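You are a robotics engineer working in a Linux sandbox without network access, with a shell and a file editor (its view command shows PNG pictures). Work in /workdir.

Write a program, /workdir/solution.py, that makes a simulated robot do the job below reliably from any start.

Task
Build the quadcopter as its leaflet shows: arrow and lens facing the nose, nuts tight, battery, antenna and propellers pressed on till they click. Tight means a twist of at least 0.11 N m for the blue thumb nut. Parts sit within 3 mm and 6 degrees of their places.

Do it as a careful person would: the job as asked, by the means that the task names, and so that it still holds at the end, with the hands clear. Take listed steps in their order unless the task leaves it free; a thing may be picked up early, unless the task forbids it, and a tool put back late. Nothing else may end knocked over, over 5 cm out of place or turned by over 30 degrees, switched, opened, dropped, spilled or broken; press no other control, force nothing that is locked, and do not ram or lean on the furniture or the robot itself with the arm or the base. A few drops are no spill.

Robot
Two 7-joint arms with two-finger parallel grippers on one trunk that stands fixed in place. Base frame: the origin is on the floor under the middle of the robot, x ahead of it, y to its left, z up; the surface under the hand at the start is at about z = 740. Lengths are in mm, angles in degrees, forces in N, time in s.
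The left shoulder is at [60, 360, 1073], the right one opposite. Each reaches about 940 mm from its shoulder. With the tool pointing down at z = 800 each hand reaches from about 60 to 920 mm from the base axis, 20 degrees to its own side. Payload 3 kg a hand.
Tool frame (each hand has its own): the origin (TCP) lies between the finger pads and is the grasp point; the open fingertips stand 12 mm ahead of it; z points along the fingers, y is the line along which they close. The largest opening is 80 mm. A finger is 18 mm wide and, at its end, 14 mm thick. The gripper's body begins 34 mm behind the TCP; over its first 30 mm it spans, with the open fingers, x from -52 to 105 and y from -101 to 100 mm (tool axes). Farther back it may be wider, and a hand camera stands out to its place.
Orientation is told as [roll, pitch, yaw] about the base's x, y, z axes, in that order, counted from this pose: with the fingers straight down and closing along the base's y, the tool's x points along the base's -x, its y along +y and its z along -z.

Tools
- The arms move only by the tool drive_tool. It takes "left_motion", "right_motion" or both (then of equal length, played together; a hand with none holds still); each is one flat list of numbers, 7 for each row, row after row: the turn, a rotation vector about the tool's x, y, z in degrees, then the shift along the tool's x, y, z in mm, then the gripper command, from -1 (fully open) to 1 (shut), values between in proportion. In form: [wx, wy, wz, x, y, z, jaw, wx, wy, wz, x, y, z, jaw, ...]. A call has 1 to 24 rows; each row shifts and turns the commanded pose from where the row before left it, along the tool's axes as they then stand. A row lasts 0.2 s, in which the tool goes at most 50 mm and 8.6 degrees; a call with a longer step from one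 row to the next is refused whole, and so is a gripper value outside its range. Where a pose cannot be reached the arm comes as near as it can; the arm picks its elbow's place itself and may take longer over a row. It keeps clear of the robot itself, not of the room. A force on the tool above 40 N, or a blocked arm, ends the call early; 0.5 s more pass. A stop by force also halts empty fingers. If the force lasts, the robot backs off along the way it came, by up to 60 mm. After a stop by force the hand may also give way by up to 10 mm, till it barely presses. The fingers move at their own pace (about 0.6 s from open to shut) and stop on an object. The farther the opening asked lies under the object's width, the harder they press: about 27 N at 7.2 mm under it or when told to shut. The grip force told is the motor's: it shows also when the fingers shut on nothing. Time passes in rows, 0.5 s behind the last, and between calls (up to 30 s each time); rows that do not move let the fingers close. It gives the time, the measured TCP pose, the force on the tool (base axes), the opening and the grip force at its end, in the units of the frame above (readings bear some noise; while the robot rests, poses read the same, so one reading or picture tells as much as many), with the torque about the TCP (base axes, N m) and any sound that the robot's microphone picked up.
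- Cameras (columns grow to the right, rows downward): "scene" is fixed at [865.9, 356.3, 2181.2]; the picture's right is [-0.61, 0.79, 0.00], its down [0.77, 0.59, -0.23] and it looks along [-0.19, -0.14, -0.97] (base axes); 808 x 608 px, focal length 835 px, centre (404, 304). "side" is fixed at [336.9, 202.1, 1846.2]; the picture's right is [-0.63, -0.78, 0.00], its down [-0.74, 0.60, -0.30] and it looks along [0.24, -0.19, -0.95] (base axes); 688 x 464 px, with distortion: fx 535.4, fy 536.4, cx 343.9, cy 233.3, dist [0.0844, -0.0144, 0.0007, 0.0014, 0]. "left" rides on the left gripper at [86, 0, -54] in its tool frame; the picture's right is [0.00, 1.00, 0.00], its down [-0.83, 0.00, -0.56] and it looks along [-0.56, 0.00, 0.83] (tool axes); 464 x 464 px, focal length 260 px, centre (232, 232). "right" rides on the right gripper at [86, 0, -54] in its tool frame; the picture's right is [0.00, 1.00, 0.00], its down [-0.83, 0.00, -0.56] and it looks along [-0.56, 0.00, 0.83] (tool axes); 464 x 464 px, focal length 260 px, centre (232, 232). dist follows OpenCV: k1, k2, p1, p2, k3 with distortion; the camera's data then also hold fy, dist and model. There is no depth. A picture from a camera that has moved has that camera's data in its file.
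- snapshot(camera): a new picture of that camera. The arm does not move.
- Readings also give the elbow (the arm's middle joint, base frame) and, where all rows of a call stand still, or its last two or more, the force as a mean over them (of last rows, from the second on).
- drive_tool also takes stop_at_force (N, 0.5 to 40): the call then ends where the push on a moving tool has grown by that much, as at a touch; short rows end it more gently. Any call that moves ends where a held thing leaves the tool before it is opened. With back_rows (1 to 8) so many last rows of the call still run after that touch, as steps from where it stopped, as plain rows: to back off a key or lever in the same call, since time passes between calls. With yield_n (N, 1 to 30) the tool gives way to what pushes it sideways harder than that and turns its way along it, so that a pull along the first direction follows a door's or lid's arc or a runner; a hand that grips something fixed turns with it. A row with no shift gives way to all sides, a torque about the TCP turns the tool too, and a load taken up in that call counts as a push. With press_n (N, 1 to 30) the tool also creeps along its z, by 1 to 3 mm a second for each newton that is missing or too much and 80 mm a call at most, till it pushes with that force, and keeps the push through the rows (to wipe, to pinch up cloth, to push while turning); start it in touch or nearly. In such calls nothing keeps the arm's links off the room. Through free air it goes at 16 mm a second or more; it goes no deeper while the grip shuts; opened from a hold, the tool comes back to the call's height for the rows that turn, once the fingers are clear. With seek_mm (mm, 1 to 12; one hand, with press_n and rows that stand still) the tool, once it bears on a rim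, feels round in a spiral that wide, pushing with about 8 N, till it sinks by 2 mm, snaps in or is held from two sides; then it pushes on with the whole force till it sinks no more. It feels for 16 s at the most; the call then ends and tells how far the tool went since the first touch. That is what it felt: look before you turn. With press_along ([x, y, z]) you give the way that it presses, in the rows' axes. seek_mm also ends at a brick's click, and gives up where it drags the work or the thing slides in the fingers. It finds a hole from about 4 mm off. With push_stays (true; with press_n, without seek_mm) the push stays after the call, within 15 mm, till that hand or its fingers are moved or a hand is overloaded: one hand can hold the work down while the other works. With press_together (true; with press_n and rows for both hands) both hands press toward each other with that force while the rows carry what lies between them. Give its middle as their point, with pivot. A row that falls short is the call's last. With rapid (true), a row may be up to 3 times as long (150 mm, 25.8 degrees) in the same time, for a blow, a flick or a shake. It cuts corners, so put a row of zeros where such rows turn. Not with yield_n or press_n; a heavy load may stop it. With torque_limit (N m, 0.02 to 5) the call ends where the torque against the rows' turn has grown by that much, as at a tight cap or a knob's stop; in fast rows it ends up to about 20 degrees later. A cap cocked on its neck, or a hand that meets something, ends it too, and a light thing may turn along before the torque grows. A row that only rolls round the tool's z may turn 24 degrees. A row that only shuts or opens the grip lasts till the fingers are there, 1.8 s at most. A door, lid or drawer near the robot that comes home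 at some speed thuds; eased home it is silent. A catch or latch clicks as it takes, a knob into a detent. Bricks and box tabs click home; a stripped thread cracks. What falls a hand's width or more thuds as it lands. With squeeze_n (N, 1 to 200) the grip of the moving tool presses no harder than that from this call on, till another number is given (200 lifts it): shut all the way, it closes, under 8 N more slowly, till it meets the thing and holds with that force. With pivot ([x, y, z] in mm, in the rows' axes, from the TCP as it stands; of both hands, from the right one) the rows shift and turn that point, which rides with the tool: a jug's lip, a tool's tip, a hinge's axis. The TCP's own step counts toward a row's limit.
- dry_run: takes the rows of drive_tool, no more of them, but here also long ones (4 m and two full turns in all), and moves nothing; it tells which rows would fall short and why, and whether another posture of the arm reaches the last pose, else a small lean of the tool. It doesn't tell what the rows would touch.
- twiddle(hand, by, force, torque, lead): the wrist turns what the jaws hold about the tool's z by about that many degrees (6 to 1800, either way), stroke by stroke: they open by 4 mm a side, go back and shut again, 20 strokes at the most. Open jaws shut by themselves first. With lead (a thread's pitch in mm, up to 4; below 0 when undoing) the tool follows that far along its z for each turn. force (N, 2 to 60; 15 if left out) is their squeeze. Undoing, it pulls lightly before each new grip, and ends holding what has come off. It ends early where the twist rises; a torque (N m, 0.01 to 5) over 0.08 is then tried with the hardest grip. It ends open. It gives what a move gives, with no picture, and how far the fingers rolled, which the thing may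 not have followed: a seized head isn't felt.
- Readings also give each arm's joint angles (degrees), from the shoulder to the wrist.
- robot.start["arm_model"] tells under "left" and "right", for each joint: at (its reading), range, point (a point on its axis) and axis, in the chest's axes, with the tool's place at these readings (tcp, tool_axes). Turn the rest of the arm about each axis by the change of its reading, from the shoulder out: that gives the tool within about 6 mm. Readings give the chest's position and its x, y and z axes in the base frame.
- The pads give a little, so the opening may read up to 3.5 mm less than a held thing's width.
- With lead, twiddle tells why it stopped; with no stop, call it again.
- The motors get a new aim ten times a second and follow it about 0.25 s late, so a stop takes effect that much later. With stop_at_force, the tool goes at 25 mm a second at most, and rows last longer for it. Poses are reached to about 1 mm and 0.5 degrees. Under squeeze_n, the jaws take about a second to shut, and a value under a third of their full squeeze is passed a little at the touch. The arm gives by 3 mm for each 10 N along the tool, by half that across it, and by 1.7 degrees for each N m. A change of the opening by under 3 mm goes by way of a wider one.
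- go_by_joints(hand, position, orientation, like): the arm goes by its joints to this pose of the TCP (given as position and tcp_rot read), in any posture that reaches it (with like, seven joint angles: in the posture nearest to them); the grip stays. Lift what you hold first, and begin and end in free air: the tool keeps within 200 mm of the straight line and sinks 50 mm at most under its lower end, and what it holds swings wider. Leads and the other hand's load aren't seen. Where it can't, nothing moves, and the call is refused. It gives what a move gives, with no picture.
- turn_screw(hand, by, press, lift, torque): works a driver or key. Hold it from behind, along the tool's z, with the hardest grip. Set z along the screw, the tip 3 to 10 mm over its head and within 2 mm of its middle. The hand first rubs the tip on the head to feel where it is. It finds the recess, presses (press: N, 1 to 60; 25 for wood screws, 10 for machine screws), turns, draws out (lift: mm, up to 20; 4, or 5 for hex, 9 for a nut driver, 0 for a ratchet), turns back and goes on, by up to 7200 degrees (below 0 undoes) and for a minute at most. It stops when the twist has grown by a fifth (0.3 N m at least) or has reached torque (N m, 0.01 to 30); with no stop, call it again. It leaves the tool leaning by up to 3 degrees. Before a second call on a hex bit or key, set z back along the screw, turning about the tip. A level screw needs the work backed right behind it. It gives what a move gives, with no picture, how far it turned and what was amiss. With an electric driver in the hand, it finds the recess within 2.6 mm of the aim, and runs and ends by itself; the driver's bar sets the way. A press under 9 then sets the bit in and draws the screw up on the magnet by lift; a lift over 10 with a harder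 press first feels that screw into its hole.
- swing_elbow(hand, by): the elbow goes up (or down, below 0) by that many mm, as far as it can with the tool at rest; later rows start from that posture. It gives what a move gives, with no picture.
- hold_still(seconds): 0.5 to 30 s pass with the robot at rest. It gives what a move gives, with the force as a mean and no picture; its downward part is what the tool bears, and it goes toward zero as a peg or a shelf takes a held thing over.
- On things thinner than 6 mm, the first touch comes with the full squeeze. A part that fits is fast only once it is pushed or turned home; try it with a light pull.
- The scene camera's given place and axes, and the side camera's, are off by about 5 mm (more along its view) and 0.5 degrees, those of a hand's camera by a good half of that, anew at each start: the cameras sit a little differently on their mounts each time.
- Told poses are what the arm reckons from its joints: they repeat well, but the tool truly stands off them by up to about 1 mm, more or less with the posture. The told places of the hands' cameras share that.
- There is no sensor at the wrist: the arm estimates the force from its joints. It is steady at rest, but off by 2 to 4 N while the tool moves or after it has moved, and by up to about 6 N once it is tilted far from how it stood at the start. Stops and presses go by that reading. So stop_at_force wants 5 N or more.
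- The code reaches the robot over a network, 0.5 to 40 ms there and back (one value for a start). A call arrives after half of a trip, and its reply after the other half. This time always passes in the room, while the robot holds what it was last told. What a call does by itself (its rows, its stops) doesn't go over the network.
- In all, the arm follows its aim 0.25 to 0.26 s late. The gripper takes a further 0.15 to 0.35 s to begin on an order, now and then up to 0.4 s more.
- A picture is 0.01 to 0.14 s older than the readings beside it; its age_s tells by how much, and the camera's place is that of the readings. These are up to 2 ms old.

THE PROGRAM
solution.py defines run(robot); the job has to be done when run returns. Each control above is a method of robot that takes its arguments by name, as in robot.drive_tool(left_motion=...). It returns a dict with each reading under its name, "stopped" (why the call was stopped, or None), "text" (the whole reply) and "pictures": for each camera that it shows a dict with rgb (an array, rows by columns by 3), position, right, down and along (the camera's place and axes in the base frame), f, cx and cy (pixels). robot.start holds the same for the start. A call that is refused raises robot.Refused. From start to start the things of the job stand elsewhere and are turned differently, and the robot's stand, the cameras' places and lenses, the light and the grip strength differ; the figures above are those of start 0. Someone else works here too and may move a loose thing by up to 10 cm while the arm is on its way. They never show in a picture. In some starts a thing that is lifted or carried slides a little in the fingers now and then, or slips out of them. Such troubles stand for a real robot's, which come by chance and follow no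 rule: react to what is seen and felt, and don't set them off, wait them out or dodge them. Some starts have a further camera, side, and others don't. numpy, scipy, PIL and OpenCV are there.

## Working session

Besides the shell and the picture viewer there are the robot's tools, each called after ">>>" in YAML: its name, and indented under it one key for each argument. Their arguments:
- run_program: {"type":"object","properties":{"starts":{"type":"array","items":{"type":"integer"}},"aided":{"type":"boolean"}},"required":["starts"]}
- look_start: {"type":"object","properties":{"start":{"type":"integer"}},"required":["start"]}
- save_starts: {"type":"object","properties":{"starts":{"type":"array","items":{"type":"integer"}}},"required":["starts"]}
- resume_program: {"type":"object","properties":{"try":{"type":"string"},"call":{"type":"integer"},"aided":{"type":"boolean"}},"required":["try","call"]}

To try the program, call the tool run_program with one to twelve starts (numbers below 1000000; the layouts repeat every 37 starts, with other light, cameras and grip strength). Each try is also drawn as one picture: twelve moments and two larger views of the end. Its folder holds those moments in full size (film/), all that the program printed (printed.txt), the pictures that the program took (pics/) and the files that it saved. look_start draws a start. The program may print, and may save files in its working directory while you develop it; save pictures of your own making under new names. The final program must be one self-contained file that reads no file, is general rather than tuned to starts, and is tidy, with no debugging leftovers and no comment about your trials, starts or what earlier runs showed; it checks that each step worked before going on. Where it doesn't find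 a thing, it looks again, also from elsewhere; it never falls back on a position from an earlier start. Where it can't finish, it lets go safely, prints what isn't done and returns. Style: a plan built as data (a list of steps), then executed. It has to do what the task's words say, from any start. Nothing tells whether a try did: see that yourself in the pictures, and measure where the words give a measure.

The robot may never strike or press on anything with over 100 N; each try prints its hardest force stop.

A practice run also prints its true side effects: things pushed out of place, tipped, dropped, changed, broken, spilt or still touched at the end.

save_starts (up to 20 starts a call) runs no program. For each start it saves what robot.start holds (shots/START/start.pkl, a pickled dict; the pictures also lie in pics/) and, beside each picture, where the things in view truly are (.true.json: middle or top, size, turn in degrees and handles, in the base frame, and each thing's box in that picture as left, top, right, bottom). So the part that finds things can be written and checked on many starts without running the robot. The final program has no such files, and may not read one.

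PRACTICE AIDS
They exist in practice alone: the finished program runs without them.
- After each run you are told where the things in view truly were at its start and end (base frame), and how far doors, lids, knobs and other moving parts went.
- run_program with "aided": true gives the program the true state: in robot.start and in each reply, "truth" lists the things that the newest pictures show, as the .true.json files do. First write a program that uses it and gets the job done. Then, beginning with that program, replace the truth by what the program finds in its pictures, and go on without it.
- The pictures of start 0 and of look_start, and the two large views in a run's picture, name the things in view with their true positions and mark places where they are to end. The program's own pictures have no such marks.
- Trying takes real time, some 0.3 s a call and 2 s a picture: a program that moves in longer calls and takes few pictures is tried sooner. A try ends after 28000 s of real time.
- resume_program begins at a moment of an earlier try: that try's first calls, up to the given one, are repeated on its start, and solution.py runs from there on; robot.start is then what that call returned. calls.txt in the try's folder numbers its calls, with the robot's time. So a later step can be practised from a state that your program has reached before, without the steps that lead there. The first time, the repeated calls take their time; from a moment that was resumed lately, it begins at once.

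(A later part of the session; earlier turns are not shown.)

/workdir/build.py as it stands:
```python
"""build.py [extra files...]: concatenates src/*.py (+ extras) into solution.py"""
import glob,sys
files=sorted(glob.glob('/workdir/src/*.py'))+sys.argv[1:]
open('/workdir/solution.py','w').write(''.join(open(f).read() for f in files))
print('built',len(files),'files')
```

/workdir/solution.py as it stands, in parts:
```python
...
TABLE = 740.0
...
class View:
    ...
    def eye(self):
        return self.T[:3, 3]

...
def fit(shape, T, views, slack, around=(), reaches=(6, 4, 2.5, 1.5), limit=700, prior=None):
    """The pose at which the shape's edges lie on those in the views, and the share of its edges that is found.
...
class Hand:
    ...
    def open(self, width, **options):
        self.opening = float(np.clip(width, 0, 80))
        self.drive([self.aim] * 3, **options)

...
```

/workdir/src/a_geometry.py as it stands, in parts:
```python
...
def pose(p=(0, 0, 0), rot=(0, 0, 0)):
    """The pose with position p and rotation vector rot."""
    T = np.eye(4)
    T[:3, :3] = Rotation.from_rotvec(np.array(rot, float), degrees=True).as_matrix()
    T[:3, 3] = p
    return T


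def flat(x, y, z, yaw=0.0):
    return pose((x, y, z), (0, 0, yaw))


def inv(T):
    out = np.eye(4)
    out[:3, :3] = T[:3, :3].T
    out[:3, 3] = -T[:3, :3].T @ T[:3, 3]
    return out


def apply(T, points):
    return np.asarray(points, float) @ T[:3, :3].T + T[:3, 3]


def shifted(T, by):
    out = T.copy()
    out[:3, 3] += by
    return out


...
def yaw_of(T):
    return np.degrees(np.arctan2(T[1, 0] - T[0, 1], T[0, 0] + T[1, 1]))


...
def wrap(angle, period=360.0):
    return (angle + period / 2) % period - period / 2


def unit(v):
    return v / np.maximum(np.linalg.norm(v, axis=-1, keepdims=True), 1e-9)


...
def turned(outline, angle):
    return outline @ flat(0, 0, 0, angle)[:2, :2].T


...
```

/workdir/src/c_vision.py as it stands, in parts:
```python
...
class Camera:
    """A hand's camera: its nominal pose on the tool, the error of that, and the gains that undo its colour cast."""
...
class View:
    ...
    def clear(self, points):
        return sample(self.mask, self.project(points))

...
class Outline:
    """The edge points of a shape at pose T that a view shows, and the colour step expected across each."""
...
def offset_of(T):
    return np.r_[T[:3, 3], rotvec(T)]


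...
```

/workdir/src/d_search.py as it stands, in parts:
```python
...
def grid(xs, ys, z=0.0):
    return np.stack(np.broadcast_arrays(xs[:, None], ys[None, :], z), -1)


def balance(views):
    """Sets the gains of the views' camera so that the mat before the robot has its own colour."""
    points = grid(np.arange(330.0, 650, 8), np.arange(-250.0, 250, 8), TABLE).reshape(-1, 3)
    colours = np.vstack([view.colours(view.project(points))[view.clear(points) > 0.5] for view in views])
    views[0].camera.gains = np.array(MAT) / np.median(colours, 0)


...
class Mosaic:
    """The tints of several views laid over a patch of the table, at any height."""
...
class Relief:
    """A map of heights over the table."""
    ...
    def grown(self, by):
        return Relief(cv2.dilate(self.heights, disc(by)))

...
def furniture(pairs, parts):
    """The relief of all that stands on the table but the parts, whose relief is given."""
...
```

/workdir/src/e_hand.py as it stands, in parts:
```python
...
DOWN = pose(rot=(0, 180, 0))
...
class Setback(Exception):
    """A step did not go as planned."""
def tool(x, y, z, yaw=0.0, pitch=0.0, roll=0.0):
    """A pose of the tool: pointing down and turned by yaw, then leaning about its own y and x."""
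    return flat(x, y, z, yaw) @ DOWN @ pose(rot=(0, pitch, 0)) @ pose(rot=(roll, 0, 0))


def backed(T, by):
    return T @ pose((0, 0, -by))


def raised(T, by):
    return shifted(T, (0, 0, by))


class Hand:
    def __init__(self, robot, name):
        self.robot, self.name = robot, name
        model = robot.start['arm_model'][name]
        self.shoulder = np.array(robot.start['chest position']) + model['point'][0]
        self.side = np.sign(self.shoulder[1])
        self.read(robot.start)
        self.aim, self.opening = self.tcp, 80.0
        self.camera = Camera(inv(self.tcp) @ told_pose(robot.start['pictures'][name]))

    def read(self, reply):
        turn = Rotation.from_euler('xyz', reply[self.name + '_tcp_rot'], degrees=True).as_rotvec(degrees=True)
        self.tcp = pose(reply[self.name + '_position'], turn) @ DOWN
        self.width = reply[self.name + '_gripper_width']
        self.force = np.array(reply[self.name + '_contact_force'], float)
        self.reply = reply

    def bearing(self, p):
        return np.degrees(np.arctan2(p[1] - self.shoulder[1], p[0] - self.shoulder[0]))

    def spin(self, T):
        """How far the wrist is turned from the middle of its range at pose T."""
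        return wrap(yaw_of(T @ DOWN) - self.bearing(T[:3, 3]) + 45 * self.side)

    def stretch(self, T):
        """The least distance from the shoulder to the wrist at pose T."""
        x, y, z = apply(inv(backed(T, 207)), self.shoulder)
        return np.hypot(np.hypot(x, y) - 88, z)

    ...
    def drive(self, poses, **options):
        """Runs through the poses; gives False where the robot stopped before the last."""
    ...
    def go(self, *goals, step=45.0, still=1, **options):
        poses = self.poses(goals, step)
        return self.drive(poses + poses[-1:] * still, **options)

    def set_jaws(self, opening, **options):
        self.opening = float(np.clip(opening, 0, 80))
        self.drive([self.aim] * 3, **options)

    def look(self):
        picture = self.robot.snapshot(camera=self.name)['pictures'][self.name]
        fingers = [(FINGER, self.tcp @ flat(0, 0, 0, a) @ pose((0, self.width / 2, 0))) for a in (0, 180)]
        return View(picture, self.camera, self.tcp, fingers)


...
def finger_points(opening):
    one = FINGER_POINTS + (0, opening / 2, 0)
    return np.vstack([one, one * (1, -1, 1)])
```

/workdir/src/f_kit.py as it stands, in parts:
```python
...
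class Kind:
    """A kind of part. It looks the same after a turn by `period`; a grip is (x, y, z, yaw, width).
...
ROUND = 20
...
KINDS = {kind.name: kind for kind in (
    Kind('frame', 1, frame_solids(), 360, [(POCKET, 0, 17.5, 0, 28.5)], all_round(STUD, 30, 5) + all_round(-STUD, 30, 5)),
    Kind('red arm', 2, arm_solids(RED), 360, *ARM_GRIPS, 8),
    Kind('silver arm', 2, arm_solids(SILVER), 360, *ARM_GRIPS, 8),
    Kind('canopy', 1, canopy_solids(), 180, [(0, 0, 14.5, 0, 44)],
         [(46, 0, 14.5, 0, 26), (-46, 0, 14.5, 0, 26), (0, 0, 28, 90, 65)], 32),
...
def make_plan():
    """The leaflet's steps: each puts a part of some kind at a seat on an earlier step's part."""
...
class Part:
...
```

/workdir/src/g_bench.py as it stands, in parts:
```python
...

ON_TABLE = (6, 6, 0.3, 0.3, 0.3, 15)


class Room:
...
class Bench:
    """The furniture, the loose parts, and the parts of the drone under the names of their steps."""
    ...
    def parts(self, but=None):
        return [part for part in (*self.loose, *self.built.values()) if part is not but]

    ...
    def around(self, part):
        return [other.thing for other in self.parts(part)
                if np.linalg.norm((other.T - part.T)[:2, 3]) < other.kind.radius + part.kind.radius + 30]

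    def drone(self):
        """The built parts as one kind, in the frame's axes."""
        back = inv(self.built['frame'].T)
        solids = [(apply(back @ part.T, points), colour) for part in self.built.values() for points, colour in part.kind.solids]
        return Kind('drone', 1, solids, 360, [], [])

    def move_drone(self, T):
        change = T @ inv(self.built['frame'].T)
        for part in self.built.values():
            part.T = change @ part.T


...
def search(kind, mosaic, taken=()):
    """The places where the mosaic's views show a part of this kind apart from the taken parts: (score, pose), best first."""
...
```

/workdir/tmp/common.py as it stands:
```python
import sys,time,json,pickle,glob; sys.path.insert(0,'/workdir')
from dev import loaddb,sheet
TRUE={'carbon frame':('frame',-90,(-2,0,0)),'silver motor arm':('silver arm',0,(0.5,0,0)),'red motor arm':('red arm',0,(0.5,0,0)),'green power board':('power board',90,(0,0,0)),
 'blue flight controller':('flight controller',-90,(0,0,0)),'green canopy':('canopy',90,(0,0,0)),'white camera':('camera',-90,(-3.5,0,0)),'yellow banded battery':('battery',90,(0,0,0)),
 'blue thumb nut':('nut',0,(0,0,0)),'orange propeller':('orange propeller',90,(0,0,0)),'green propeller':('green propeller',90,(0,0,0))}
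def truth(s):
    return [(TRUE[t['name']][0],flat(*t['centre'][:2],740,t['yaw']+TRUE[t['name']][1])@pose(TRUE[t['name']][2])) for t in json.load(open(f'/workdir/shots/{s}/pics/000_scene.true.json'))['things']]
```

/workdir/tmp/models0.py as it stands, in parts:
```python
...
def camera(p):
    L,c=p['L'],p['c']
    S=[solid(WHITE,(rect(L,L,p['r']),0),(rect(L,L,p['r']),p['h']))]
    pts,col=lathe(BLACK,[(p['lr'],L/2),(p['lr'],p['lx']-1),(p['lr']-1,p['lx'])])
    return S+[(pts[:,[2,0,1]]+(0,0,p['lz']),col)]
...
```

```bash
cd /workdir && cat > src/h_moves.py <<'EOF'


# ---------------------------------------------------------------- finding, taking and setting down parts

Grasp = collections.namedtuple('Grasp', 'hand on_part width opening cost')


def together(hands, goals):
    """Moves both hands at once."""
    paths = [hand.poses([goal]) for hand, goal in zip(hands, goals)]
    count = max(map(len, paths)) + 2
    paths = [path + path[-1:] * (count - len(path)) for path in paths]
    for first in range(0, count, 24):
        reply = hands[0].robot.drive_tool(**{hand.name + '_motion': hand.rows(path[first:first + 24])
                                             for hand, path in zip(hands, paths)})
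        for hand, path in zip(hands, paths):
            hand.read(reply)
            hand.aim = hand.tcp if reply['stopped'] or 'is now the measured' in reply['text'] else path[first:first + 24][-1]
        if reply['stopped']:
            return


def tool_poses(kind, grips, leans):
    """The tool's poses on a part for these grips and leans, with the part's width there."""
    turns = range(0, 360, ROUND if kind.period == ROUND else 180)
    for (x, y, z, yaw, width), turn, (pitch, roll) in itertools.product(grips, turns, leans):
        T = backed(tool(x, y, z - 8, yaw + turn, pitch, roll), 8)
        lowest = apply(T, finger_points(width + 10))[:, 2].min()
        yield raised(T, z - 12.5 - lowest), width, abs(pitch) + 4 * abs(roll)


class Handler:
    """Both hands at the bench; one works while the other is parked."""

    def __init__(self, robot):
        self.hands = [Hand(robot, 'left'), Hand(robot, 'right')]
        self.bench = Bench()
        self.site = None

    # ---- moving about

    def travel(self, hand, goal, lowest=100):
        """Takes the hand to the goal on the lowest way that is clear."""
        for other in self.hands:
            if other is not hand:
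                self.park(other)
        self.follow(hand, goal, lowest)

    def park(self, hand):
        goal = tool(310, 430 * hand.side, TABLE + 320)
        if np.linalg.norm((goal - hand.tcp)[:3, 3]) > 20:
            self.follow(hand, goal, 160)

    def follow(self, hand, goal, lowest):
        room = self.bench.room(hand.held)
        load = apply(hand.in_hand, hand.held.kind.shape.points[::6]) if hand.held else np.zeros((0, 3))
        opening = max(hand.width, hand.opening)
        best = None
        for detour, height in itertools.product((0, 120, 240), (40, 70, 100, 130, 170, 220, 280, 340)):
            ends = [backed(T, max(TABLE + max(height, lowest) - T[2, 3], 0) / -T[2, 2]) for T in (hand.aim, goal)]
            inner = [shifted(T, detour * unit((420 - T[0, 3], 100 * hand.side - T[1, 3], 0.0))) if T[0, 3] > 520 else T
                     for T in ends]
            corners = [ends[0], *inner, ends[1], goal]
            poses = hand.poses(corners, 12)
            across = [T for T in poses if min(np.linalg.norm((T - end)[:2, 3]) for end in ends) > 30
                      and T[2, 3] > min(end[2, 3] for end in ends) - 1] or poses[-1:]
            depth = room.depth(poses, opening, load)
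            depth = max(depth.max() - max(depth[0], depth[-1]), 0)
            cost = (20 * depth + room.depth(across, opening, load, wide=True).max() + (height + detour) / 30
                    + 2 * max(max(map(hand.stretch, poses)) - 700, 0))
            if best is None or cost < best[0]:
                best = cost, depth, corners
        _, depth, corners = best
        corners = [T for T, before in zip(corners, [hand.aim] + corners) if not np.allclose(T, before)] or [goal]
        done = hand.go(*corners, still=2, **({'stop_at_force': 10} if depth > 2 else {}))
        if not done and np.linalg.norm((goal - hand.tcp)[:3, 3]) > 8:
            raise Setback(f'the {hand.name} hand was stopped on its way: {hand.reply["stopped"]}')

    # ---- looking

    def survey(self):
        """Pairs of views of the whole table from both hands."""
        for hand in self.hands:
            hand.opening = 80.0
        together(self.hands, [raised(hand.aim, max(TABLE + 345 - hand.aim[2, 3], 0)) for hand in self.hands])
        pairs = []
        for x, pitch, ys in ((420, 20, (420, -140)), (420, 20, (140, -420)), (625, 10, (140, -420)), (625, 10, (420, -140))):
            views = []
            for aside in (-25, 25):
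                together(self.hands, [tool(x, y + aside, TABLE + 420, 0, pitch) @ inv(pose(hand.camera.nominal[:3, 3]))
                                      for hand, y in zip(self.hands, ys)])
                views.append([hand.look() for hand in self.hands])
            pairs += zip(*views)
        return pairs

    def calibrate(self, hand, part):
        """Finds the error of the hand camera's mount from views of a large part with the wrist turned three ways."""
        room, views = self.bench.room(), []
        inwards = unit((hand.shoulder - part.T[:3, 3]) * (1, 1, 0))
        for turn, height in ((75, 95), (0, 150), (-75, 95)):
            places = [shifted(tool(*part.T[:2, 3], TABLE + height, hand.bearing(part.T[:3, 3]) + turn * hand.side),
                              back * (inwards + (0, 0, 0.3))) for back in range(0, 300, 20)]
            self.travel(hand, next(T for T in places if hand.reaches(T) and room.depth([T], 80, wide=True)[0] == 0))
            views.append(hand.look())
        self.find_near(part, views)
        return calibrate(part.kind.shape, part.T, views)

    def explore(self):
        """Finds the furniture and all parts, and calibrates the cameras."""
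        pairs = self.survey()
        views = [view for pair in pairs for view in pair]
        for hand in self.hands:
            balance([view for view in views if view.camera is hand.camera])
        found = search(KINDS['frame'], Mosaic(views, *TABLE_TOP))
        if not found:
            raise Setback('the frame is not to be seen')
        frame = Part(KINDS['frame'], found[0][1])
        self.bench.loose = [frame]
        self.bench.furniture = furniture(pairs, Relief().add(apply(frame.T, frame.kind.top)))
        for hand in self.hands[::-1]:
            frame.T, support = self.calibrate(hand, frame)
            if support < 0.4:
                hand.camera.error = np.eye(4)
                raise Setback(f'the {hand.name} camera could not be calibrated')
        self.bench.loose = []
        self.take_stock(pairs)

    def take_stock(self, pairs):
        """Finds the loose parts and the furniture in a survey's views."""
        bench = self.bench
        mosaic = Mosaic([view for pair in pairs for view in pair], *TABLE_TOP)
        bench.loose = []
        for kind in KINDS.values():
            wanted = kind.count - sum(part.kind is kind for part in bench.built.values())
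            if wanted:
                bench.loose += [Part(kind, T) for score, T in search(kind, mosaic, bench.parts())[:wanted] if score > 0.36]
        tops = Relief()
        for part in bench.parts():
            tops.add(apply(part.T, part.kind.top))
        bench.furniture = furniture(pairs, tops)

    def find_near(self, part, views, reach=125):
        """Searches the views for a part round its last known place; tells whether it was found."""
        mosaic = Mosaic(views, part.T[:2, 3] - reach, part.T[:2, 3] + reach)
        others = [other for other in self.bench.parts(part) if other.kind is part.kind or other in self.bench.built.values()]
        found = search(part.kind, mosaic, others)
        if found and found[0][0] > 0.42:
            part.T = min((found[0][1] @ twin for twin in part.kind.twins), key=lambda T: abs(yaw_of(inv(part.T) @ T)))
            return True
        return False

    def sight(self, part, views):
        """Refines a loose part's pose from close views; tells whether it lies where it was thought to."""
        slack = (6, 6, 0.7 if len(views) > 1 else 0.2, 0.3, 0.3, 10)
        level = flat(*part.T[:2, 3], TABLE, yaw_of(part.T))
        T, support = fit(part.kind.shape, part.T, views, slack, self.bench.around(part), prior=level)
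        last = Outline(part.kind.shape, T, views[-1], self.bench.around(part)).support(T)
        note('sight', part.kind.name, offset_of(inv(part.T) @ T), support, last.mean())
        if len(last) < 10 or min(support, last.mean()) < 0.45:
            return False
        part.T = T
        return True

    def seek(self, hand, part, view):
        """Looks for a part that is not where it was, from above and then from farther off."""
        views = [view]
        for height, turn in ((190, 0), (230, 60), (230, -60)):
            place = self.lookout(hand, part.T[:3, 3], height, turn)
            self.travel(hand, place)
            views.append(hand.look())
            if self.find_near(part, views[1:]):
                return
        self.bench.loose.remove(part)

    def lookout(self, hand, point, height, turn):
        """A clear pose within reach from which the hand's camera sees the surroundings of the point."""
        room = self.bench.room(hand.held)
        yaw = hand.bearing(point) + turn
        inwards = unit((hand.shoulder - point) * (1, 1, 0))
        above = flat(*point[:2], TABLE + height, yaw) @ pose((30, 0, 0)) @ DOWN
        places = [shifted(above, back * (inwards + (0, 0, 0.6))) for back in range(0, 300, 20)]
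        return next((T for T in places if hand.reaches(T) and room.depth([T], 80, wide=True)[0] == 0), places[-1])

    # ---- choosing a grasp

    def grasps(self, part, T, goals=None, room=None):
        """The ways to take the part from pose T, best first: upright ones that reach a goal too, or without goals, any."""
        kind, room, found = part.kind, room or self.bench.room(part), []
        leans = [(0, 0)] if goals else itertools.product((0, 10, -10, 20, -20, 30, -30, 40, -40), (0, 7, -7))
        for on_part, width, lean in tool_poses(kind, kind.grips + ([] if goals else kind.spare), leans):
            G = T @ on_part
            hands = [hand for hand in self.hands if hand.reaches(G) and hand.reaches(backed(G, 100))
                     and (not goals or any(hand.reaches(goal @ on_part) for goal in goals))]
            for hand in hands:
                for spare in (14, 8):
                    way = [backed(G, by) for by in (0, 30, 60, 100)]
                    opening = min(width + spare, 80)
                    cost = (10 * room.depth(way, opening).max() + min(room.depth(way, opening, wide=True).max(), 40) / 10
                            + lean / 8 + (14 - spare) / 3 + 3 * (width != kind.grips[0][4]) + abs(hand.spin(G)) / 150
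                            + max(hand.stretch(G) - 600, 0) / 50 + max(-hand.side * G[1, 3], 0) / 50)
                    found.append(Grasp(hand, on_part, width, opening, cost))
        return sorted(found, key=lambda grasp: grasp.cost)

    # ---- taking and setting down

    def take(self, part, grasp):
        hand, on_part = grasp.hand, grasp.on_part
        hand.opening, planned, views = grasp.opening, part.T, []
        for distance in (100, 40):
            if views:
                hand.go(backed(part.T @ on_part, distance), step=20)
            else:
                self.travel(hand, backed(part.T @ on_part, distance))
            views.append(hand.look())
            if not self.sight(part, views):
                self.seek(hand, part, views[-1])
                raise Setback(f'the {part.kind.name} is not where it was')
            if np.abs(offset_of(inv(planned) @ part.T)).max() > 7:
                raise Setback(f'the {part.kind.name} has moved')
        G = shifted(part.T @ on_part, (hand.aim - hand.tcp)[:3, 3] * (1, 1, 0))
        hand.go(backed(G, 8), step=8, still=0, stop_at_force=7) and hand.go(G, step=2.5, stop_at_force=7)
        note('down', offset_of(inv(part.T @ on_part) @ hand.tcp), hand.force, hand.reply['stopped'])
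        if apply(inv(G), hand.tcp[:3, 3])[2] < -2.5:
            hand.go(backed(G, 60), step=15)
            raise Setback(f'a finger came down on something beside the {part.kind.name}')
        hand.set_jaws(0)
        note('shut', hand.width, grasp.width, hand.force)
        if not grasp.width - 4.5 < hand.width < grasp.width + 3:
            hand.set_jaws(grasp.opening)
            hand.go(backed(G, 60), step=15)
            raise Setback(f'the fingers missed the {part.kind.name}')
        axes = inv(part.T) @ hand.tcp
        centred = shifted(part.T, -hand.tcp[:3, 1] * (axes[:3, 1] @ (on_part - axes)[:3, 3]))
        T, support = fit(part.kind.shape, centred, [hand.look()], (1.5, 1.5, 0.15, 0.7, 0.7, 3), self.bench.around(part))
        note('held', offset_of(inv(centred) @ T), support, offset_of(inv(T) @ hand.tcp @ DOWN))
        part.T = T if support > 0.35 else centred
        hand.held, hand.in_hand, hand.grip_width = part, inv(hand.tcp) @ part.T, hand.width
        hand.go(raised(hand.aim, 12), step=6, still=0)

    def check_load(self, hand, view):
        """Follows the held part's pose in the fingers, and hides it in the view."""
        part = hand.held
        if hand.width < hand.grip_width - 4:
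            raise Setback(f'the {part.kind.name} slipped out')
        expected = hand.tcp @ hand.in_hand
        T, support = fit(part.kind.shape, expected, [view], (1, 0.5, 0.05, 0.5, 0.5, 1), reaches=(4, 2.5, 1.5))
        change = offset_of(inv(expected) @ T)
        note('load', change, support)
        if support < 0.4 or np.abs(change[:3]).max() > 0.5 or np.abs(change[3:]).max() > 1:
            T, support = max((fit(part.kind.shape, expected @ pose((x, 0, z), (0, pitch, 0)), [view], (4, 1, 4, 2, 8, 3),
                                  reaches=(10, 6, 4, 2.5, 1.5), prior=expected)
                              for x, z, pitch in ((0, 0, 0), (0, -4, 0), (4, 0, 0), (-4, 0, 0), (0, 0, 8), (0, 0, -8))),
                             key=lambda result: result[1])
            note('slid', offset_of(inv(expected) @ T), support)
        if support > 0.35:
            hand.in_hand = inv(hand.tcp) @ T
        part.T = hand.tcp @ hand.in_hand
        view.hidden.append(part.thing)

    def let_go(self, hand, rise=45):
        part, hand.held = hand.held, None
        part.T = hand.tcp @ hand.in_hand
        hand.set_jaws(hand.grip_width + 9)
        hand.go(backed(hand.aim, 15), step=5, still=0)
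        hand.go(backed(hand.aim, rise - 15), step=15)
        return part

    def set_down(self, hand, T):
        """Lays the held part on the table at pose T."""
        self.travel(hand, raised(T @ inv(hand.in_hand), 22), 40)
        self.check_load(hand, hand.look())
        G = T @ inv(hand.in_hand)
        hand.go(raised(G, 6), step=8, still=0, stop_at_force=7) and hand.go(raised(G, -1.3), step=1.2, stop_at_force=6)
        part = self.let_go(hand, 70)
        part.T = flat(*part.T[:2, 3], TABLE, yaw_of(part.T))
        view = hand.look()
        if not self.sight(part, [view]):
            self.seek(hand, part, view)
            raise Setback(f'the {part.kind.name} did not stay where it was laid')

    def free_place(self, part, grasp, goals=None):
        """A pose on the table, clear of all else and of the drone's site, at which the part is easy to take again."""
        bench, hand, room = self.bench, grasp.hand, self.bench.room(part)
        taken = Relief(room.near.heights).add(apply(self.site, DRONE.top)).heights > 0
        space = Relief(cv2.distanceTransform((~taken).astype(np.uint8), cv2.DIST_L2, 5) * Relief.CELL)
        options = []
        for x, y, yaw in itertools.product(range(280, 720, 20), range(-440, 441, 20), range(0, 360, 30)):
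            options.append((x, y, yaw))
        options = np.array(options, float)
        points = part.kind.top[::len(part.kind.top) // 40]
        clearance = np.zeros(len(options))
        for yaw in range(0, 360, 30):
            rows = options[:, 2] == yaw
            clearance[rows] = space.at(options[rows, None, :2] + turned(points[:, :2], yaw)).min(1)
        costs = (np.maximum(60 - clearance, 0) / 5 + np.linalg.norm(options[:, :2] - part.T[:2, 3], axis=1) / 200
                 + np.linalg.norm(options[:, :2] - self.site[:2, 3], axis=1) / 150
                 + np.abs(wrap(options[:, 2] - yaw_of(part.T))) / 180 + 1e3 * (clearance < 8))
        best = None
        for index in np.argsort(costs)[:400]:
            if best and costs[index] > best[0]:
                break
            T = flat(*options[index, :2], TABLE, options[index, 2])
            G = T @ grasp.on_part
            if hand.reaches(G) and hand.reaches(backed(G, 70)):
                again = self.grasps(part, T, goals or [T], room)
                cost = costs[index] + 10 * room.depth([G, backed(G, 40)], grasp.width + 9).max() + (again[0].cost if again else 99) / 3
                if best is None or cost < best[0]:
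                    best = cost, T
        if best is None:
            raise Setback(f'no free place for the {part.kind.name}')
        return best[1]

    def shift(self, part, goals=None):
        """Moves a part, taken in whatever way is possible, to a free place."""
        options = self.grasps(part, part.T)
        if not options:
            raise Setback(f'the {part.kind.name} is out of reach')
        grasp = options[0]
        note('shift', part.kind.name, grasp.hand.name, offset_of(grasp.on_part @ DOWN), grasp.cost)
        place = self.free_place(part, grasp, goals)
        self.take(part, grasp)
        self.set_down(grasp.hand, place)
EOF
cat > src/i_job.py <<'EOF'


# ---------------------------------------------------------------- the job

class Job(Handler):
    def __init__(self, robot):
        super().__init__(robot)
        self.drone = None

    def choose_site(self, frame):
        """A pose for the frame, in easy reach of both hands, with as few parts as can be in the drone's way."""
        def distances(relief):
            return Relief(cv2.distanceTransform((relief.heights == 0).astype(np.uint8), cv2.DIST_L2, 5) * Relief.CELL)
        places = grid(np.arange(340.0, 620, 10), np.arange(-180.0, 181, 10)).reshape(-1, 3)[:, :2]
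        outline, feet = DRONE.top[::60, :2], DRONE.top[np.abs(DRONE.top[:, :2]).max(1) < 95][::40, :2]
        fixed = distances(self.bench.furniture)
        tall = distances(Relief(self.bench.furniture.heights > 35)).at(places)
        loose = [(part, distances(Relief().add(apply(part.T, part.kind.top)))) for part in self.bench.loose if part is not frame]
        options = []
        for yaw in range(0, 180, 10):
            cost = (np.linalg.norm((places - (440, 0)) * (1, 1.3), axis=1) / 120 + np.maximum(230 - tall, 0) / 5
                    + np.maximum(32 - fixed.at(places[:, None] + turned(feet, yaw)).min(1), 0))
            for part, distance in loose:
                gap = distance.at(places[:, None] + turned(outline, yaw)).min(1)
                if part.kind.name == 'antenna':
                    gap = np.minimum(gap, distance.at(places) - 115)
                cost += (gap < 30) * (2 if part.kind.name == 'antenna' else 1) + np.maximum(55 - gap, 0) / 100
            options += [(cost.min(), flat(*places[cost.argmin()], TABLE, yaw + turn)) for turn in (0, 180)]
        best = min(cost for cost, _ in options)
        return [T for cost, T in sorted(options, key=lambda option: option[0]) if cost < best + 0.4]

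    def make_room(self, part, T):
        """Moves loose parts out of the way of a part that is to go to pose T."""
        needed = Relief().add(apply(T, part.kind.top)).grown(26)
        for other in list(self.bench.loose):
            close = other.kind.name == 'antenna' and np.linalg.norm((other.T - self.site)[:2, 3]) < 140
            if other is not part and (close or needed.at(apply(other.T, other.kind.top)).any()):
                self.shift(other)

    def fetch(self, part, goals):
        """Takes the part in such a way that it can be put at one of the goals; gives the hand and that goal's index."""
        room = self.bench.room(part)
        for _ in range(3):
            best = None
            for grasp in self.grasps(part, part.T, goals, room)[:12]:
                for index, goal in enumerate(goals):
                    G = goal @ grasp.on_part
                    if grasp.hand.reaches(G):
                        cost = grasp.cost + 10 * room.depth([G], grasp.width + 9)[0] + abs(grasp.hand.spin(G)) / 100
                        cost += min(room.depth([G], grasp.width + 9, wide=True)[0], 40) / 20
                        if best is None or cost < best[0]:
                            best = cost, grasp, index
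            note('fetch', part.kind.name, part.T[:2, 3], best and (best[0], best[1].cost, best[1].hand.name))
            if best and best[0] < 22:
                self.take(part, best[1])
                return best[1].hand, best[2]
            self.shift(part, goals)
        raise Setback(f'no good grasp for the {part.kind.name}')

    def lay_frame(self):
        frame = next(part for part in self.bench.loose if part.kind.name == 'frame')
        sites = self.choose_site(frame)
        ways = [(grasp.cost + np.abs(yaw_of(inv(frame.T) @ T)) / 180 + rank / 10, grasp, T)
                for grasp in self.grasps(frame, frame.T)[:30] for rank, T in enumerate(sites)
                if grasp.hand.reaches(T @ grasp.on_part)]
        _, grasp, self.site = min(ways, key=lambda way: way[0])
        note('site', offset_of(self.site), grasp.hand.name, offset_of(grasp.on_part @ DOWN), grasp.cost)
        self.make_room(frame, self.site)
        self.take(frame, grasp)
        self.set_down(grasp.hand, self.site)
        self.site = frame.T
        self.install('frame', frame)

    def install(self, name, part):
        self.bench.loose.remove(part)
        self.bench.built[name] = part
        self.drone = self.bench.drone()

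    def sight_drone(self, views, base=None, around=()):
        """Refines the drone's pose from the views, and gives that of its part named base."""
        bench, frame = self.bench, self.bench.built['frame']
        level = flat(*frame.T[:2, 3], TABLE, yaw_of(frame.T))
        T, support = fit(self.drone.shape, frame.T, views, (6, 6, 1, 0.25, 0.25, 6), around, prior=level)
        note('drone', offset_of(inv(frame.T) @ T), support)
        if support < 0.4:
            raise Setback('the drone is not where it was')
        bench.move_drone(T)
        self.site = T
        if base:
            part = bench.built[base]
            others = [other.thing for other in bench.built.values() if other is not part]
            T, support = fit(part.kind.shape, part.T, views, (0.5, 0.5, 0.1, 0.1, 0.1, 0.7), others, (2.5, 1.5))
            note('base', offset_of(inv(part.T) @ T), support)
            return T if support > 0.4 else part.T

    def line_up(self, hand, goal):
        """Brings the held part to the goal from above, making up for the arm's own small miss."""
        aim = goal @ inv(hand.in_hand)
        wanted = aim
        for attempt in range(5):
            hand.go(raised(aim, 5), step=10, still=0) if hand.aim[2, 3] > aim[2, 3] + 20 else None
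            hand.go(raised(aim, 5), aim, step=3)
            miss = offset_of(inv(goal) @ hand.tcp @ hand.in_hand)
            note('line', miss)
            if np.hypot(*miss[:2]) < 0.2 + 0.05 * attempt and abs(miss[5]) < 0.35:
                break
            aim = aim @ pose(*np.split(offset_of(inv(hand.tcp) @ wanted) * (1 if attempt == 0 else 0.7), 2))

    def put_on(self, step):
        bench, kind = self.bench, KINDS[step.kind]
        seats = [step.seat @ twin for twin in kind.twins]
        goals = [bench.built[step.base].T @ seat for seat in seats]
        part = min((part for part in bench.loose if part.kind is kind), key=lambda part: np.linalg.norm((part.T - goals[0])[:2, 3]))
        self.make_room(part, goals[0])
        hand, index = self.fetch(part, goals)
        seat = seats[index]
        self.travel(hand, raised(goals[index] @ inv(hand.in_hand), kind.entry + 38), 40)
        views = []
        for height in (kind.entry + 5, kind.entry + 2.5):
            views.append(hand.look())
            self.check_load(hand, views[-1])
            goal = self.sight_drone(views, step.base) @ seat
            if len(views) == 1:
                hand.go(raised(goal @ inv(hand.in_hand), height), step=8)
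        self.line_up(hand, raised(goal, height))
        getattr(self, step.finish)(hand, goal)
        self.let_go(hand)
        view = hand.look()
        part.T = goal
        goal = self.sight_drone([view], step.base, [part.thing]) @ seat
        others = [other.thing for other in bench.built.values()]
        part.T, support = fit(kind.shape, goal, [view], (1, 1, 2, 1.5, 1.5, 3), others)
        note('RESULT', step.name, offset_of(inv(goal) @ part.T), support)
        self.install(step.name, part)

    def lower(self, hand, goal, beyond, force):
        """Lowers the held part to a little beyond the goal, or till it bears; gives its height over the goal."""
        start = hand.aim
        total = (hand.tcp @ hand.in_hand - goal)[2, 3] + beyond
        depths = np.r_[np.arange(1, min(7, total)), np.arange(7, total - beyond - 3, 3), np.arange(max(total - beyond - 3, 7), total), total]
        hand.drive([raised(start, -depth) for depth in (*depths, total)], stop_at_force=force)
        miss = offset_of(inv(goal) @ hand.tcp @ hand.in_hand)
        note('lower', miss, hand.force, hand.reply['stopped'], sounds(hand))
        return miss[2]

    def lay(self, hand, goal):
        self.lower(hand, goal, 2, 9)

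    def click(self, hand, goal):
        self.lower(hand, goal, 2, 9)
        for _ in range(4):
            hand.go(raised(hand.aim, -2), step=1)
            note('press', offset_of(inv(goal) @ hand.tcp @ hand.in_hand), hand.force, hand.reply['stopped'], sounds(hand))

    def screw(self, hand, goal):
        self.lower(hand, goal, 2, 6)
        raise SystemExit
EOF
python - <<'EOF'
s=open('/workdir/src/f_kit.py').read()
s+='''

def whole_drone():
    """The finished drone as one kind, in the frame's axes."""
    placed = {'frame': Part(KINDS['frame'], np.eye(4))}
    for step in make_plan():
        placed[step.name] = Part(KINDS[step.kind], placed[step.base].T @ step.seat)
    return merged(placed.values(), np.eye(4))


def merged(parts, T):
    """The parts as one kind, in the axes of pose T."""
    solids = [(apply(inv(T) @ part.T, points), colour) for part in parts for points, colour in part.kind.solids]
    return Kind('drone', 1, solids, 360, [], [])


DRONE = whole_drone()
'''
open('/workdir/src/f_kit.py','w').write(s)
s=open('/workdir/src/g_bench.py').read()
a=s.index('        back = inv(self.built'); b=s.index('    def move_drone')
s=s[:a]+"        return merged(self.built.values(), self.built['frame'].T)\n\n"+s[b:]
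s=s.replace("ON_TABLE = (6, 6, 0.3, 0.3, 0.3, 15)\n","ON_TABLE = (6, 6, 0.3, 0.3, 0.3, 15)\nTABLE_TOP = (230, -660), (1040, 660)\n")
open('/workdir/src/g_bench.py','w').write(s)
s=open('/workdir/src/e_hand.py').read()
s=s.replace("""        self.camera = Camera(inv""","""        self.held, self.in_hand, self.grip_width = None, None, 0.0
        self.camera = Camera(inv""")
open('/workdir/src/e_hand.py','w').write(s)
s=open('/workdir/src/h_moves.py').read()
s=s.replace("detour * unit((420 - T[0, 3], 100 * hand.side - T[1, 3], 0.0))","detour * unit(np.array([420 - T[0, 3], 100 * hand.side - T[1, 3], 0]))")
open('/workdir/src/h_moves.py','w').write(s)
EOF
cat > exp/dev.py <<'EOF'


import pickle, os, json, time, traceback
np.set_printoptions(suppress=True,precision=2,linewidth=220)
LOG={'calls':0,'t':0,'f':None}
def note(*a):
    def f(x):
        if isinstance(x,(float,np.floating)): return f'{x:.2f}'
        if isinstance(x,tuple): return '('+' '.join(map(f,x))+')'
        return ' '.join(str(x).split())
    if LOG['f'] is None: LOG['f']=open('log.txt','a')
    print(f"[{LOG['calls']} {LOG['t']:.0f}s]",*map(f,a),file=LOG['f'],flush=True)
def sounds(hand):
    return [l for l in hand.reply['text'].split('\n') if not l.startswith(('left','right','chest','time','stopped'))]
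class Counted:
    def __init__(s,robot,start): s.r=robot; s.start=start; s.Refused=robot.Refused
    def __getattr__(s,n):
        def call(**k):
            r=getattr(s.r,n)(**k); LOG['calls']+=1; LOG['t']=r.get('time',LOG['t']); return r
        return call
def save(job,name):
    b=job.bench
    st=dict(calls=LOG['calls'],furn=b.furniture.heights,loose=[(p.kind.name,p.T) for p in b.loose],built=[(n,p.kind.name,p.T) for n,p in b.built.items()],site=job.site,
      hands=[dict(tcp=h.tcp,aim=h.aim,opening=h.opening,width=h.width,force=h.force,reply={k:v for k,v in h.reply.items() if k!='pictures'},in_hand=h.in_hand,grip_width=h.grip_width,held=b.loose.index(h.held) if h.held else None,cam=(h.camera.nominal,h.camera.error,h.camera.gains)) for h in job.hands],start=job.hands[0].robot.start)
    st['start']={k:({c:{kk:vv for kk,vv in p.items() if kk!='rgb'} for c,p in v.items()} if k=='pictures' else v) for k,v in st['start'].items()}
    pickle.dump(st,open(f'state_{LOG["calls"]}.pkl','wb')); note('SAVED',name)
def load(robot,path):
    st=pickle.load(open(path,'rb')); LOG['calls']=st['calls']
    job=Job(Counted(robot,st['start'])); b=job.bench
    b.furniture=Relief(st['furn']); b.loose=[Part(KINDS[k],T) for k,T in st['loose']]; b.built={n:Part(KINDS[k],T) for n,k,T in st['built']}; job.site=st['site']
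    if b.built: job.drone=b.drone()
    for h,d in zip(job.hands,st['hands']):
        h.camera.nominal,h.camera.error,h.camera.gains=d.pop('cam'); i=d.pop('held'); h.__dict__.update(d); h.held=None if i is None else b.loose[i]
    return job
EOF
cat > exp/e3.py <<'EOF'
def run(robot):
    job=Job(Counted(robot,robot.start))
    try:
        job.explore(); note([(p.kind.name,p.T[:2,3].round()) for p in job.bench.loose],[offset_of(h.camera.error) for h in job.hands]); save(job,'explored')
        job.lay_frame(); save(job,'frame')
        for step in make_plan():
            job.put_on(step); save(job,step.name)
    except SystemExit: save(job,'exit')
    except Exception: note(traceback.format_exc()); print(traceback.format_exc()); save(job,'error')
EOF
python build.py exp/dev.py exp/e3.py && cat > tmp/t10.py <<'EOF'
exec(open('/workdir/tmp/lib.py').read())
def note(*a): print(*a)
for s in (0,4,7,14,21,25):
    class Rb: start=pickle.load(open(f'shots/{s}/start.pkl','rb'))
    job=Job(Rb); H,parts=pickle.load(open(f'tmp/world{s}.pkl','rb')); b=job.bench; b.furniture=Relief(H); b.loose=[Part(KINDS[k],T) for k,T in parts]
    t=time.time(); sites=job.choose_site(b.loose[0]); job.site=sites[0]; print(s,'site',offset_of(sites[0]),len(sites),round(time.time()-t,1))
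    for p in b.loose:
        t=time.time(); d=job.grasps(p,p.T,[job.site@flat(0,0,0,a) for a in (0,90,180)])
        if not d or d[0].cost>12:
            g=job.grasps(p,p.T); print('  ',p.kind.name,p.T[:2,3].round(),d and round(d[0].cost),g and (g[0].hand.name,offset_of(g[0].on_part@DOWN).round(),round(g[0].cost)),g and job.free_place(p,g[0])[:2,3],round(time.time()-t,1))
EOF
python tmp/t10.py
```

```text
built 11 files
0 site [370.  80. 740.   0.   0. 110.] 36 2.2
   red arm [883. 426.] [] ('left', array([-20.,  -1.,  18.,   7., -20.,   1.]), 8) [440. 320.] 0.2
   flight controller [753. 209.] 635 ('left', array([  0.,   4.,  15., -24.,  24.,  88.]), 7) [700. 180.] 0.2
4 site [530.  10. 740.   0.   0.  30.] 4 2.2
   silver arm [933. 277.] [] ('left', array([ 47.,  -3.,  27.,  31., -18., 117.]), 9) [620. 360.] 0.2
   canopy [860. 403.] [] ('left', array([  1.,   4.,  34., -29., -18., -89.]), 13) [600. 360.] 0.2
   power board [841.  16.] [] ('left', array([  4.,  -0.,  15.,  47.,  -0., 174.]), 6) [ 520. -220.] 0.2
   orange propeller [ 844. -487.] [] ('right', array([-30.,   1.,  18.,  -7., -10.,  -1.]), 12) [ 500. -220.] 0.3
   green propeller [ 701. -454.] 309 ('right', array([-33.,   1.,  18.,  -7., -30.,  -2.]), 13) [ 540. -280.] 0.4
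   flight controller [828. 116.] [] ('left', array([-0., -1., 15.,  8., -8., 90.]), 4) [ 520. -200.] 0.2
   antenna [ 931. -368.] [] ('right', array([ -5.,   0.,  26., -62.,   0., 169.]), 8) [ 700. -100.] 0.3
7 site [340. -20. 740.   0.   0.  90.] 2 2.2
   canopy [897. 198.] [] ('left', array([ -1.,   4.,  34., -18., -29., -86.]), 12) [400. 220.] 0.2
   battery [ 848. -467.] [] ('right', array([  1.,  -0.,  20.,  16.,  -0., 179.]), 7) [ 340. -220.] 0.2
   orange propeller [ 733. -319.] 194 ('right', array([ -0.,   0.,  14.,  -0.,  -0., -15.]), 3) [ 340. -260.] 0.3
   green propeller [ 727. -175.] 514 ('right', array([  2.,   2.,  18., -10.,  19.,  16.]), 12) [ 340. -260.] 0.4
   flight controller [689. 373.] 1931 ('left', array([ -4.,  -1.,  19.,   7., -30.,   2.]), 303) [420. 180.] 0.2
14 site [540.  90. 740.   0.   0.  70.] 34 2.1
   red arm [794. 130.] [] ('left', array([-16.,  -0.,  15.,  16.,  -0., 179.]), 3) [540. 300.] 0.5
   silver arm [684. 467.] 1436 ('left', array([45.,  0., 26.,  0., -0.,  0.]), 3) [560. 340.] 0.5
   battery [815. -70.] [] ('right', array([ 3.,  0., 21.,  0., 20.,  0.]), 7) [ 420. -120.] 0.2
   orange propeller [ 609. -397.] 326 ('right', array([-30.,   0.,  15.,   0., -10.,   0.]), 5) [ 520. -260.] 0.4
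   green propeller [ 931. -242.] [] [] [] 0.1
   flight controller [917. 334.] [] ('left', array([  1.,  -5.,  18.,  37., -26.,  88.]), 164) [580. 300.] 1.1
21 site [340.  80. 740.   0.   0.  10.] 36 2.1
   red arm [726. 395.] 2441 ('left', array([ 45.,  -1.,  27.,   8.,   8., -90.]), 5) [620. 300.] 0.5
   silver arm [756. -79.] 779 ('right', array([ 45.,   1.,  27.,  -8.,  -8., -90.]), 6) [ 480. -200.] 0.5
   power board [708. 109.] 23 ('left', array([  0.,  12.,  22.,  -0.,  -0., -90.]), 4) [400. 300.] 0.4
   orange propeller [ 910. -319.] [] ('right', array([-33.,  -1.,  18.,   7., -30.,   2.]), 697) [ 480. -160.] 0.2
   camera [ 808. -367.] 28 ('right', array([ -1.,   0.,  24.,   0., -10.,   0.]), 4) [ 480. -160.] 0.2
25 site [380.  10. 740.   0.   0. 130.] 32 2.1
   silver arm [798. 381.] 2444 ('left', array([  44.,   -1.,   27.,   10.,    6., -120.]), 6) [540. 340.] 0.5
   canopy [829. 266.] 559 ('left', array([ 46.,  -0.,  14.,   0.,  -0., 180.]), 4) [680. 100.] 0.3
   battery [ 932. -317.] [] [] [] 0.1
```

>>> run_program:
  starts: [0]
  aided: true

```text
start 0: the program ran to its end; ended at 155 s after 107 calls; force stops 0; side effects: none; picture: runs/009_start0/film.png
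truly, at the start (base frame, mm): carbon frame middle [550.0, 80.0, 766.0], turned -85.0 degrees; red motor arm middle [882.0, 426.0, 760.0], turned -61.0 degrees; silver motor arm middle [611.0, 459.0, 760.0], turned -99.0 degrees; red motor arm middle [519.0, 437.0, 760.0], turned -63.0 degrees; silver motor arm middle [664.0, 279.0, 760.0], turned -180.0 degrees; green power board middle [562.0, 209.0, 748.0], turned 96.0 degrees; blue flight controller middle [753.0, 209.0, 744.0], turned -144.0 degrees; white camera middle [782.0, -195.0, 754.0], turned -84.0 degrees; green canopy middle [767.0, 361.0, 750.0], turned 92.0 degrees; orange propeller middle [561.0, -33.0, 745.0], turned 114.0 degrees; green propeller middle [681.0, -193.0, 745.0], turned 96.0 degrees; orange propeller middle [405.0, -227.0, 745.0], turned -2.0 degrees; green propeller middle [511.0, -305.0, 745.0], turned -115.0 degrees; blue thumb nut middle [817.0, -276.0, 746.0], turned 93.0 degrees; blue thumb nut middle [571.0, -169.0, 746.0], turned -147.0 degrees; yellow banded battery middle [668.0, -71.0, 753.0], turned 40.0 degrees
truly, at the end (base frame, mm): carbon frame middle [369.0, 83.0, 766.0], turned -160.0 degrees; red motor arm middle [882.0, 426.0, 760.0], turned -61.0 degrees; silver motor arm middle [611.0, 459.0, 760.0], turned -99.0 degrees; red motor arm middle [440.0, 322.0, 760.0], turned -60.0 degrees; silver motor arm middle [664.0, 279.0, 760.0], turned -180.0 degrees; green power board middle [562.0, 209.0, 748.0], turned 96.0 degrees; blue flight controller middle [753.0, 209.0, 744.0], turned -144.0 degrees; white camera middle [782.0, -195.0, 754.0], turned -84.0 degrees; green canopy middle [767.0, 361.0, 750.0], turned 92.0 degrees; orange propeller middle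 [561.0, -33.0, 745.0], turned 114.0 degrees; green propeller middle [681.0, -193.0, 745.0], turned 96.0 degrees; orange propeller middle [405.0, -227.0, 745.0], turned -2.0 degrees; green propeller middle [511.0, -305.0, 745.0], turned -115.0 degrees; blue thumb nut middle [817.0, -276.0, 746.0], turned 93.0 degrees; blue thumb nut middle [571.0, -169.0, 746.0], turned -147.0 degrees; yellow banded battery middle [668.0, -71.0, 753.0], turned 40.0 degrees
Traceback (most recent call last):
  File "solution.py", line 1460, in run
    job.put_on(step); save(job,step.name)
    ~~~~~~~~~~^^^^^^
  File "solution.py", line 1377, in put_on
    hand, index = self.fetch(part, goals)
                  ~~~~~~~~~~^^^^^^^^^^^^^
  File "solution.py", line 1320, in fetch
    raise Setback(f'no good grasp for the {part.kind.name}')
<run_path>.Setback: no good grasp for the red arm
```

```bash
cd /workdir && cut -c1-230 runs/009_start0/log.txt | head -150
```

```text
[39 51s] [('frame', array([552., 80.])), ('red arm', array([520., 436.])), ('red arm', array([885., 426.])), ('silver arm', array([664., 279.])), ('silver arm', array([612., 459.])), ('canopy', array([768., 361.])), ('power board'
[39 51s] SAVED explored
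[39 51s] site [370. 80. 740. 0. 0. 110.] left [ 71.2 -0. 17.5 0. -0. 180. ] 0.56
[41 78s] sight frame [-2.03 -0.23 0.35 -0.11 0.53 0.06] 0.81 0.80
[43 80s] sight frame [ 1.95 -0.21 2.53 0.03 -0.59 0.04] 0.87 0.83
[45 83s] down [ 0.22 0.02 -0.21 0.08 0.04 0.01] [ 0.7 -0.3 0.5] None
[46 85s] shut 28.10 28.50 [ 0.5 -0.9 0.4]
[47 85s] held [-0.24 -0.06 0.24 0.02 -0.07 0.03] 0.80 [ 71.68 0.02 17.48 0.05 -0.1 179.96]
[50 89s] load [-0.04 -0.04 0.01 0.02 -0.05 -0.01] 0.79
[56 96s] sight frame [-2.13 -0.39 0.41 -0.01 0.64 -0.23] 0.69 0.69
[56 96s] SAVED frame
[56 96s] fetch red arm [520.31 436.33] (55.85 0.20 left)
[56 96s] shift red arm left [-17. 0. 14.3 0. -0. 0. ] 0.20
[58 100s] sight red arm [ 1.28 -0.5 -1.44 0.01 -0.36 0.44] 0.72 0.72
[60 101s] sight red arm [-1.91 0.16 2.94 -0.06 0.8 -0.09] 0.82 0.83
[62 105s] down [-0.21 0.65 0.17 -0.04 -0.27 0.04] [ 0.1 -1.4 -0.3] None
[63 106s] shut 15.50 15.50 [ 0.1 -0.9 0.8]
[64 106s] held [ 0.19 -0.2 -0.04 -0.06 -0.27 -0.67] 0.76 [-17.32 -0.01 14.26 0. 0.41 0.62]
[67 109s] load [-0.04 -0.01 -0.01 -0.18 0.07 0.02] 0.74
[73 117s] sight red arm [ 2.96 -0.21 0.54 -0.03 -1.21 -0.06] 0.72 0.73
[73 117s] fetch red arm [440.91 317.64] (55.73 0.07 left)
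[73 117s] shift red arm left [-17. 0. 14.3 0. -0. 0. ] 0.07
[75 119s] sight red arm [-0.49 0.34 -0.16 0.02 0.34 0. ] 0.71 0.72
[77 120s] sight red arm [-1.91 -0.11 2.65 -0.04 0.76 -0.03] 0.83 0.84
[79 124s] down [-0.04 -0.36 -0.03 0.25 -0.19 -0.09] [ 1. -0.8 0.4] None
[80 125s] shut 15.50 15.50 [ 1.1 -1.3 0.2]
[81 125s] held [ 0.55 0.27 0.13 0.03 -0.49 0.35] 0.72 [-17.43 -0.16 14.35 -0.28 0.3 -0.25]
[84 128s] load [-0.01 -0.01 0.02 0. 0.01 0.02] 0.72
[90 136s] sight red arm [ 2.14 -0.03 0.53 -0.05 -1.09 -0.1 ] 0.71 0.73
[90 136s] fetch red arm [441.3 318.69] (55.73 0.07 left)
[90 136s] shift red arm left [-17. 0. 14.3 0. -0. 0. ] 0.07
[92 138s] sight red arm [-0.27 -0.39 -0.14 -0.02 0.24 0.04] 0.72 0.72
[94 140s] sight red arm [-1.77 0.15 2.46 -0.02 0.62 -0.1 ] 0.82 0.83
[96 143s] down [-0.05 0.36 -0.35 0.21 -0.47 0.02] [ 0.2 -0.1 0.3] None
[97 144s] shut 15.50 15.50 [0.2 0. 0.2]
[98 144s] held [ 0.46 -0.12 0.03 -0.07 -0.24 -0.49] 0.72 [-17.35 -0.04 14.6 -0.13 -0.23 0.47]
[101 147s] load [-0.04 0.02 0.01 0.08 0.06 0.02] 0.75
[107 155s] sight red arm [ 2.46 1.3 0.54 -0.02 -1.18 0.31] 0.70 0.72
[107 155s] Traceback (most recent call last): File "solution.py", line 1460, in run job.put_on(step); save(job,step.name) ~~~~~~~~~~^^^^^^ File "solution.py", line 1377, in put_on hand, index = self.fetch(part, goals) ~~~~~~~~~~^^
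[107 155s] SAVED error
```

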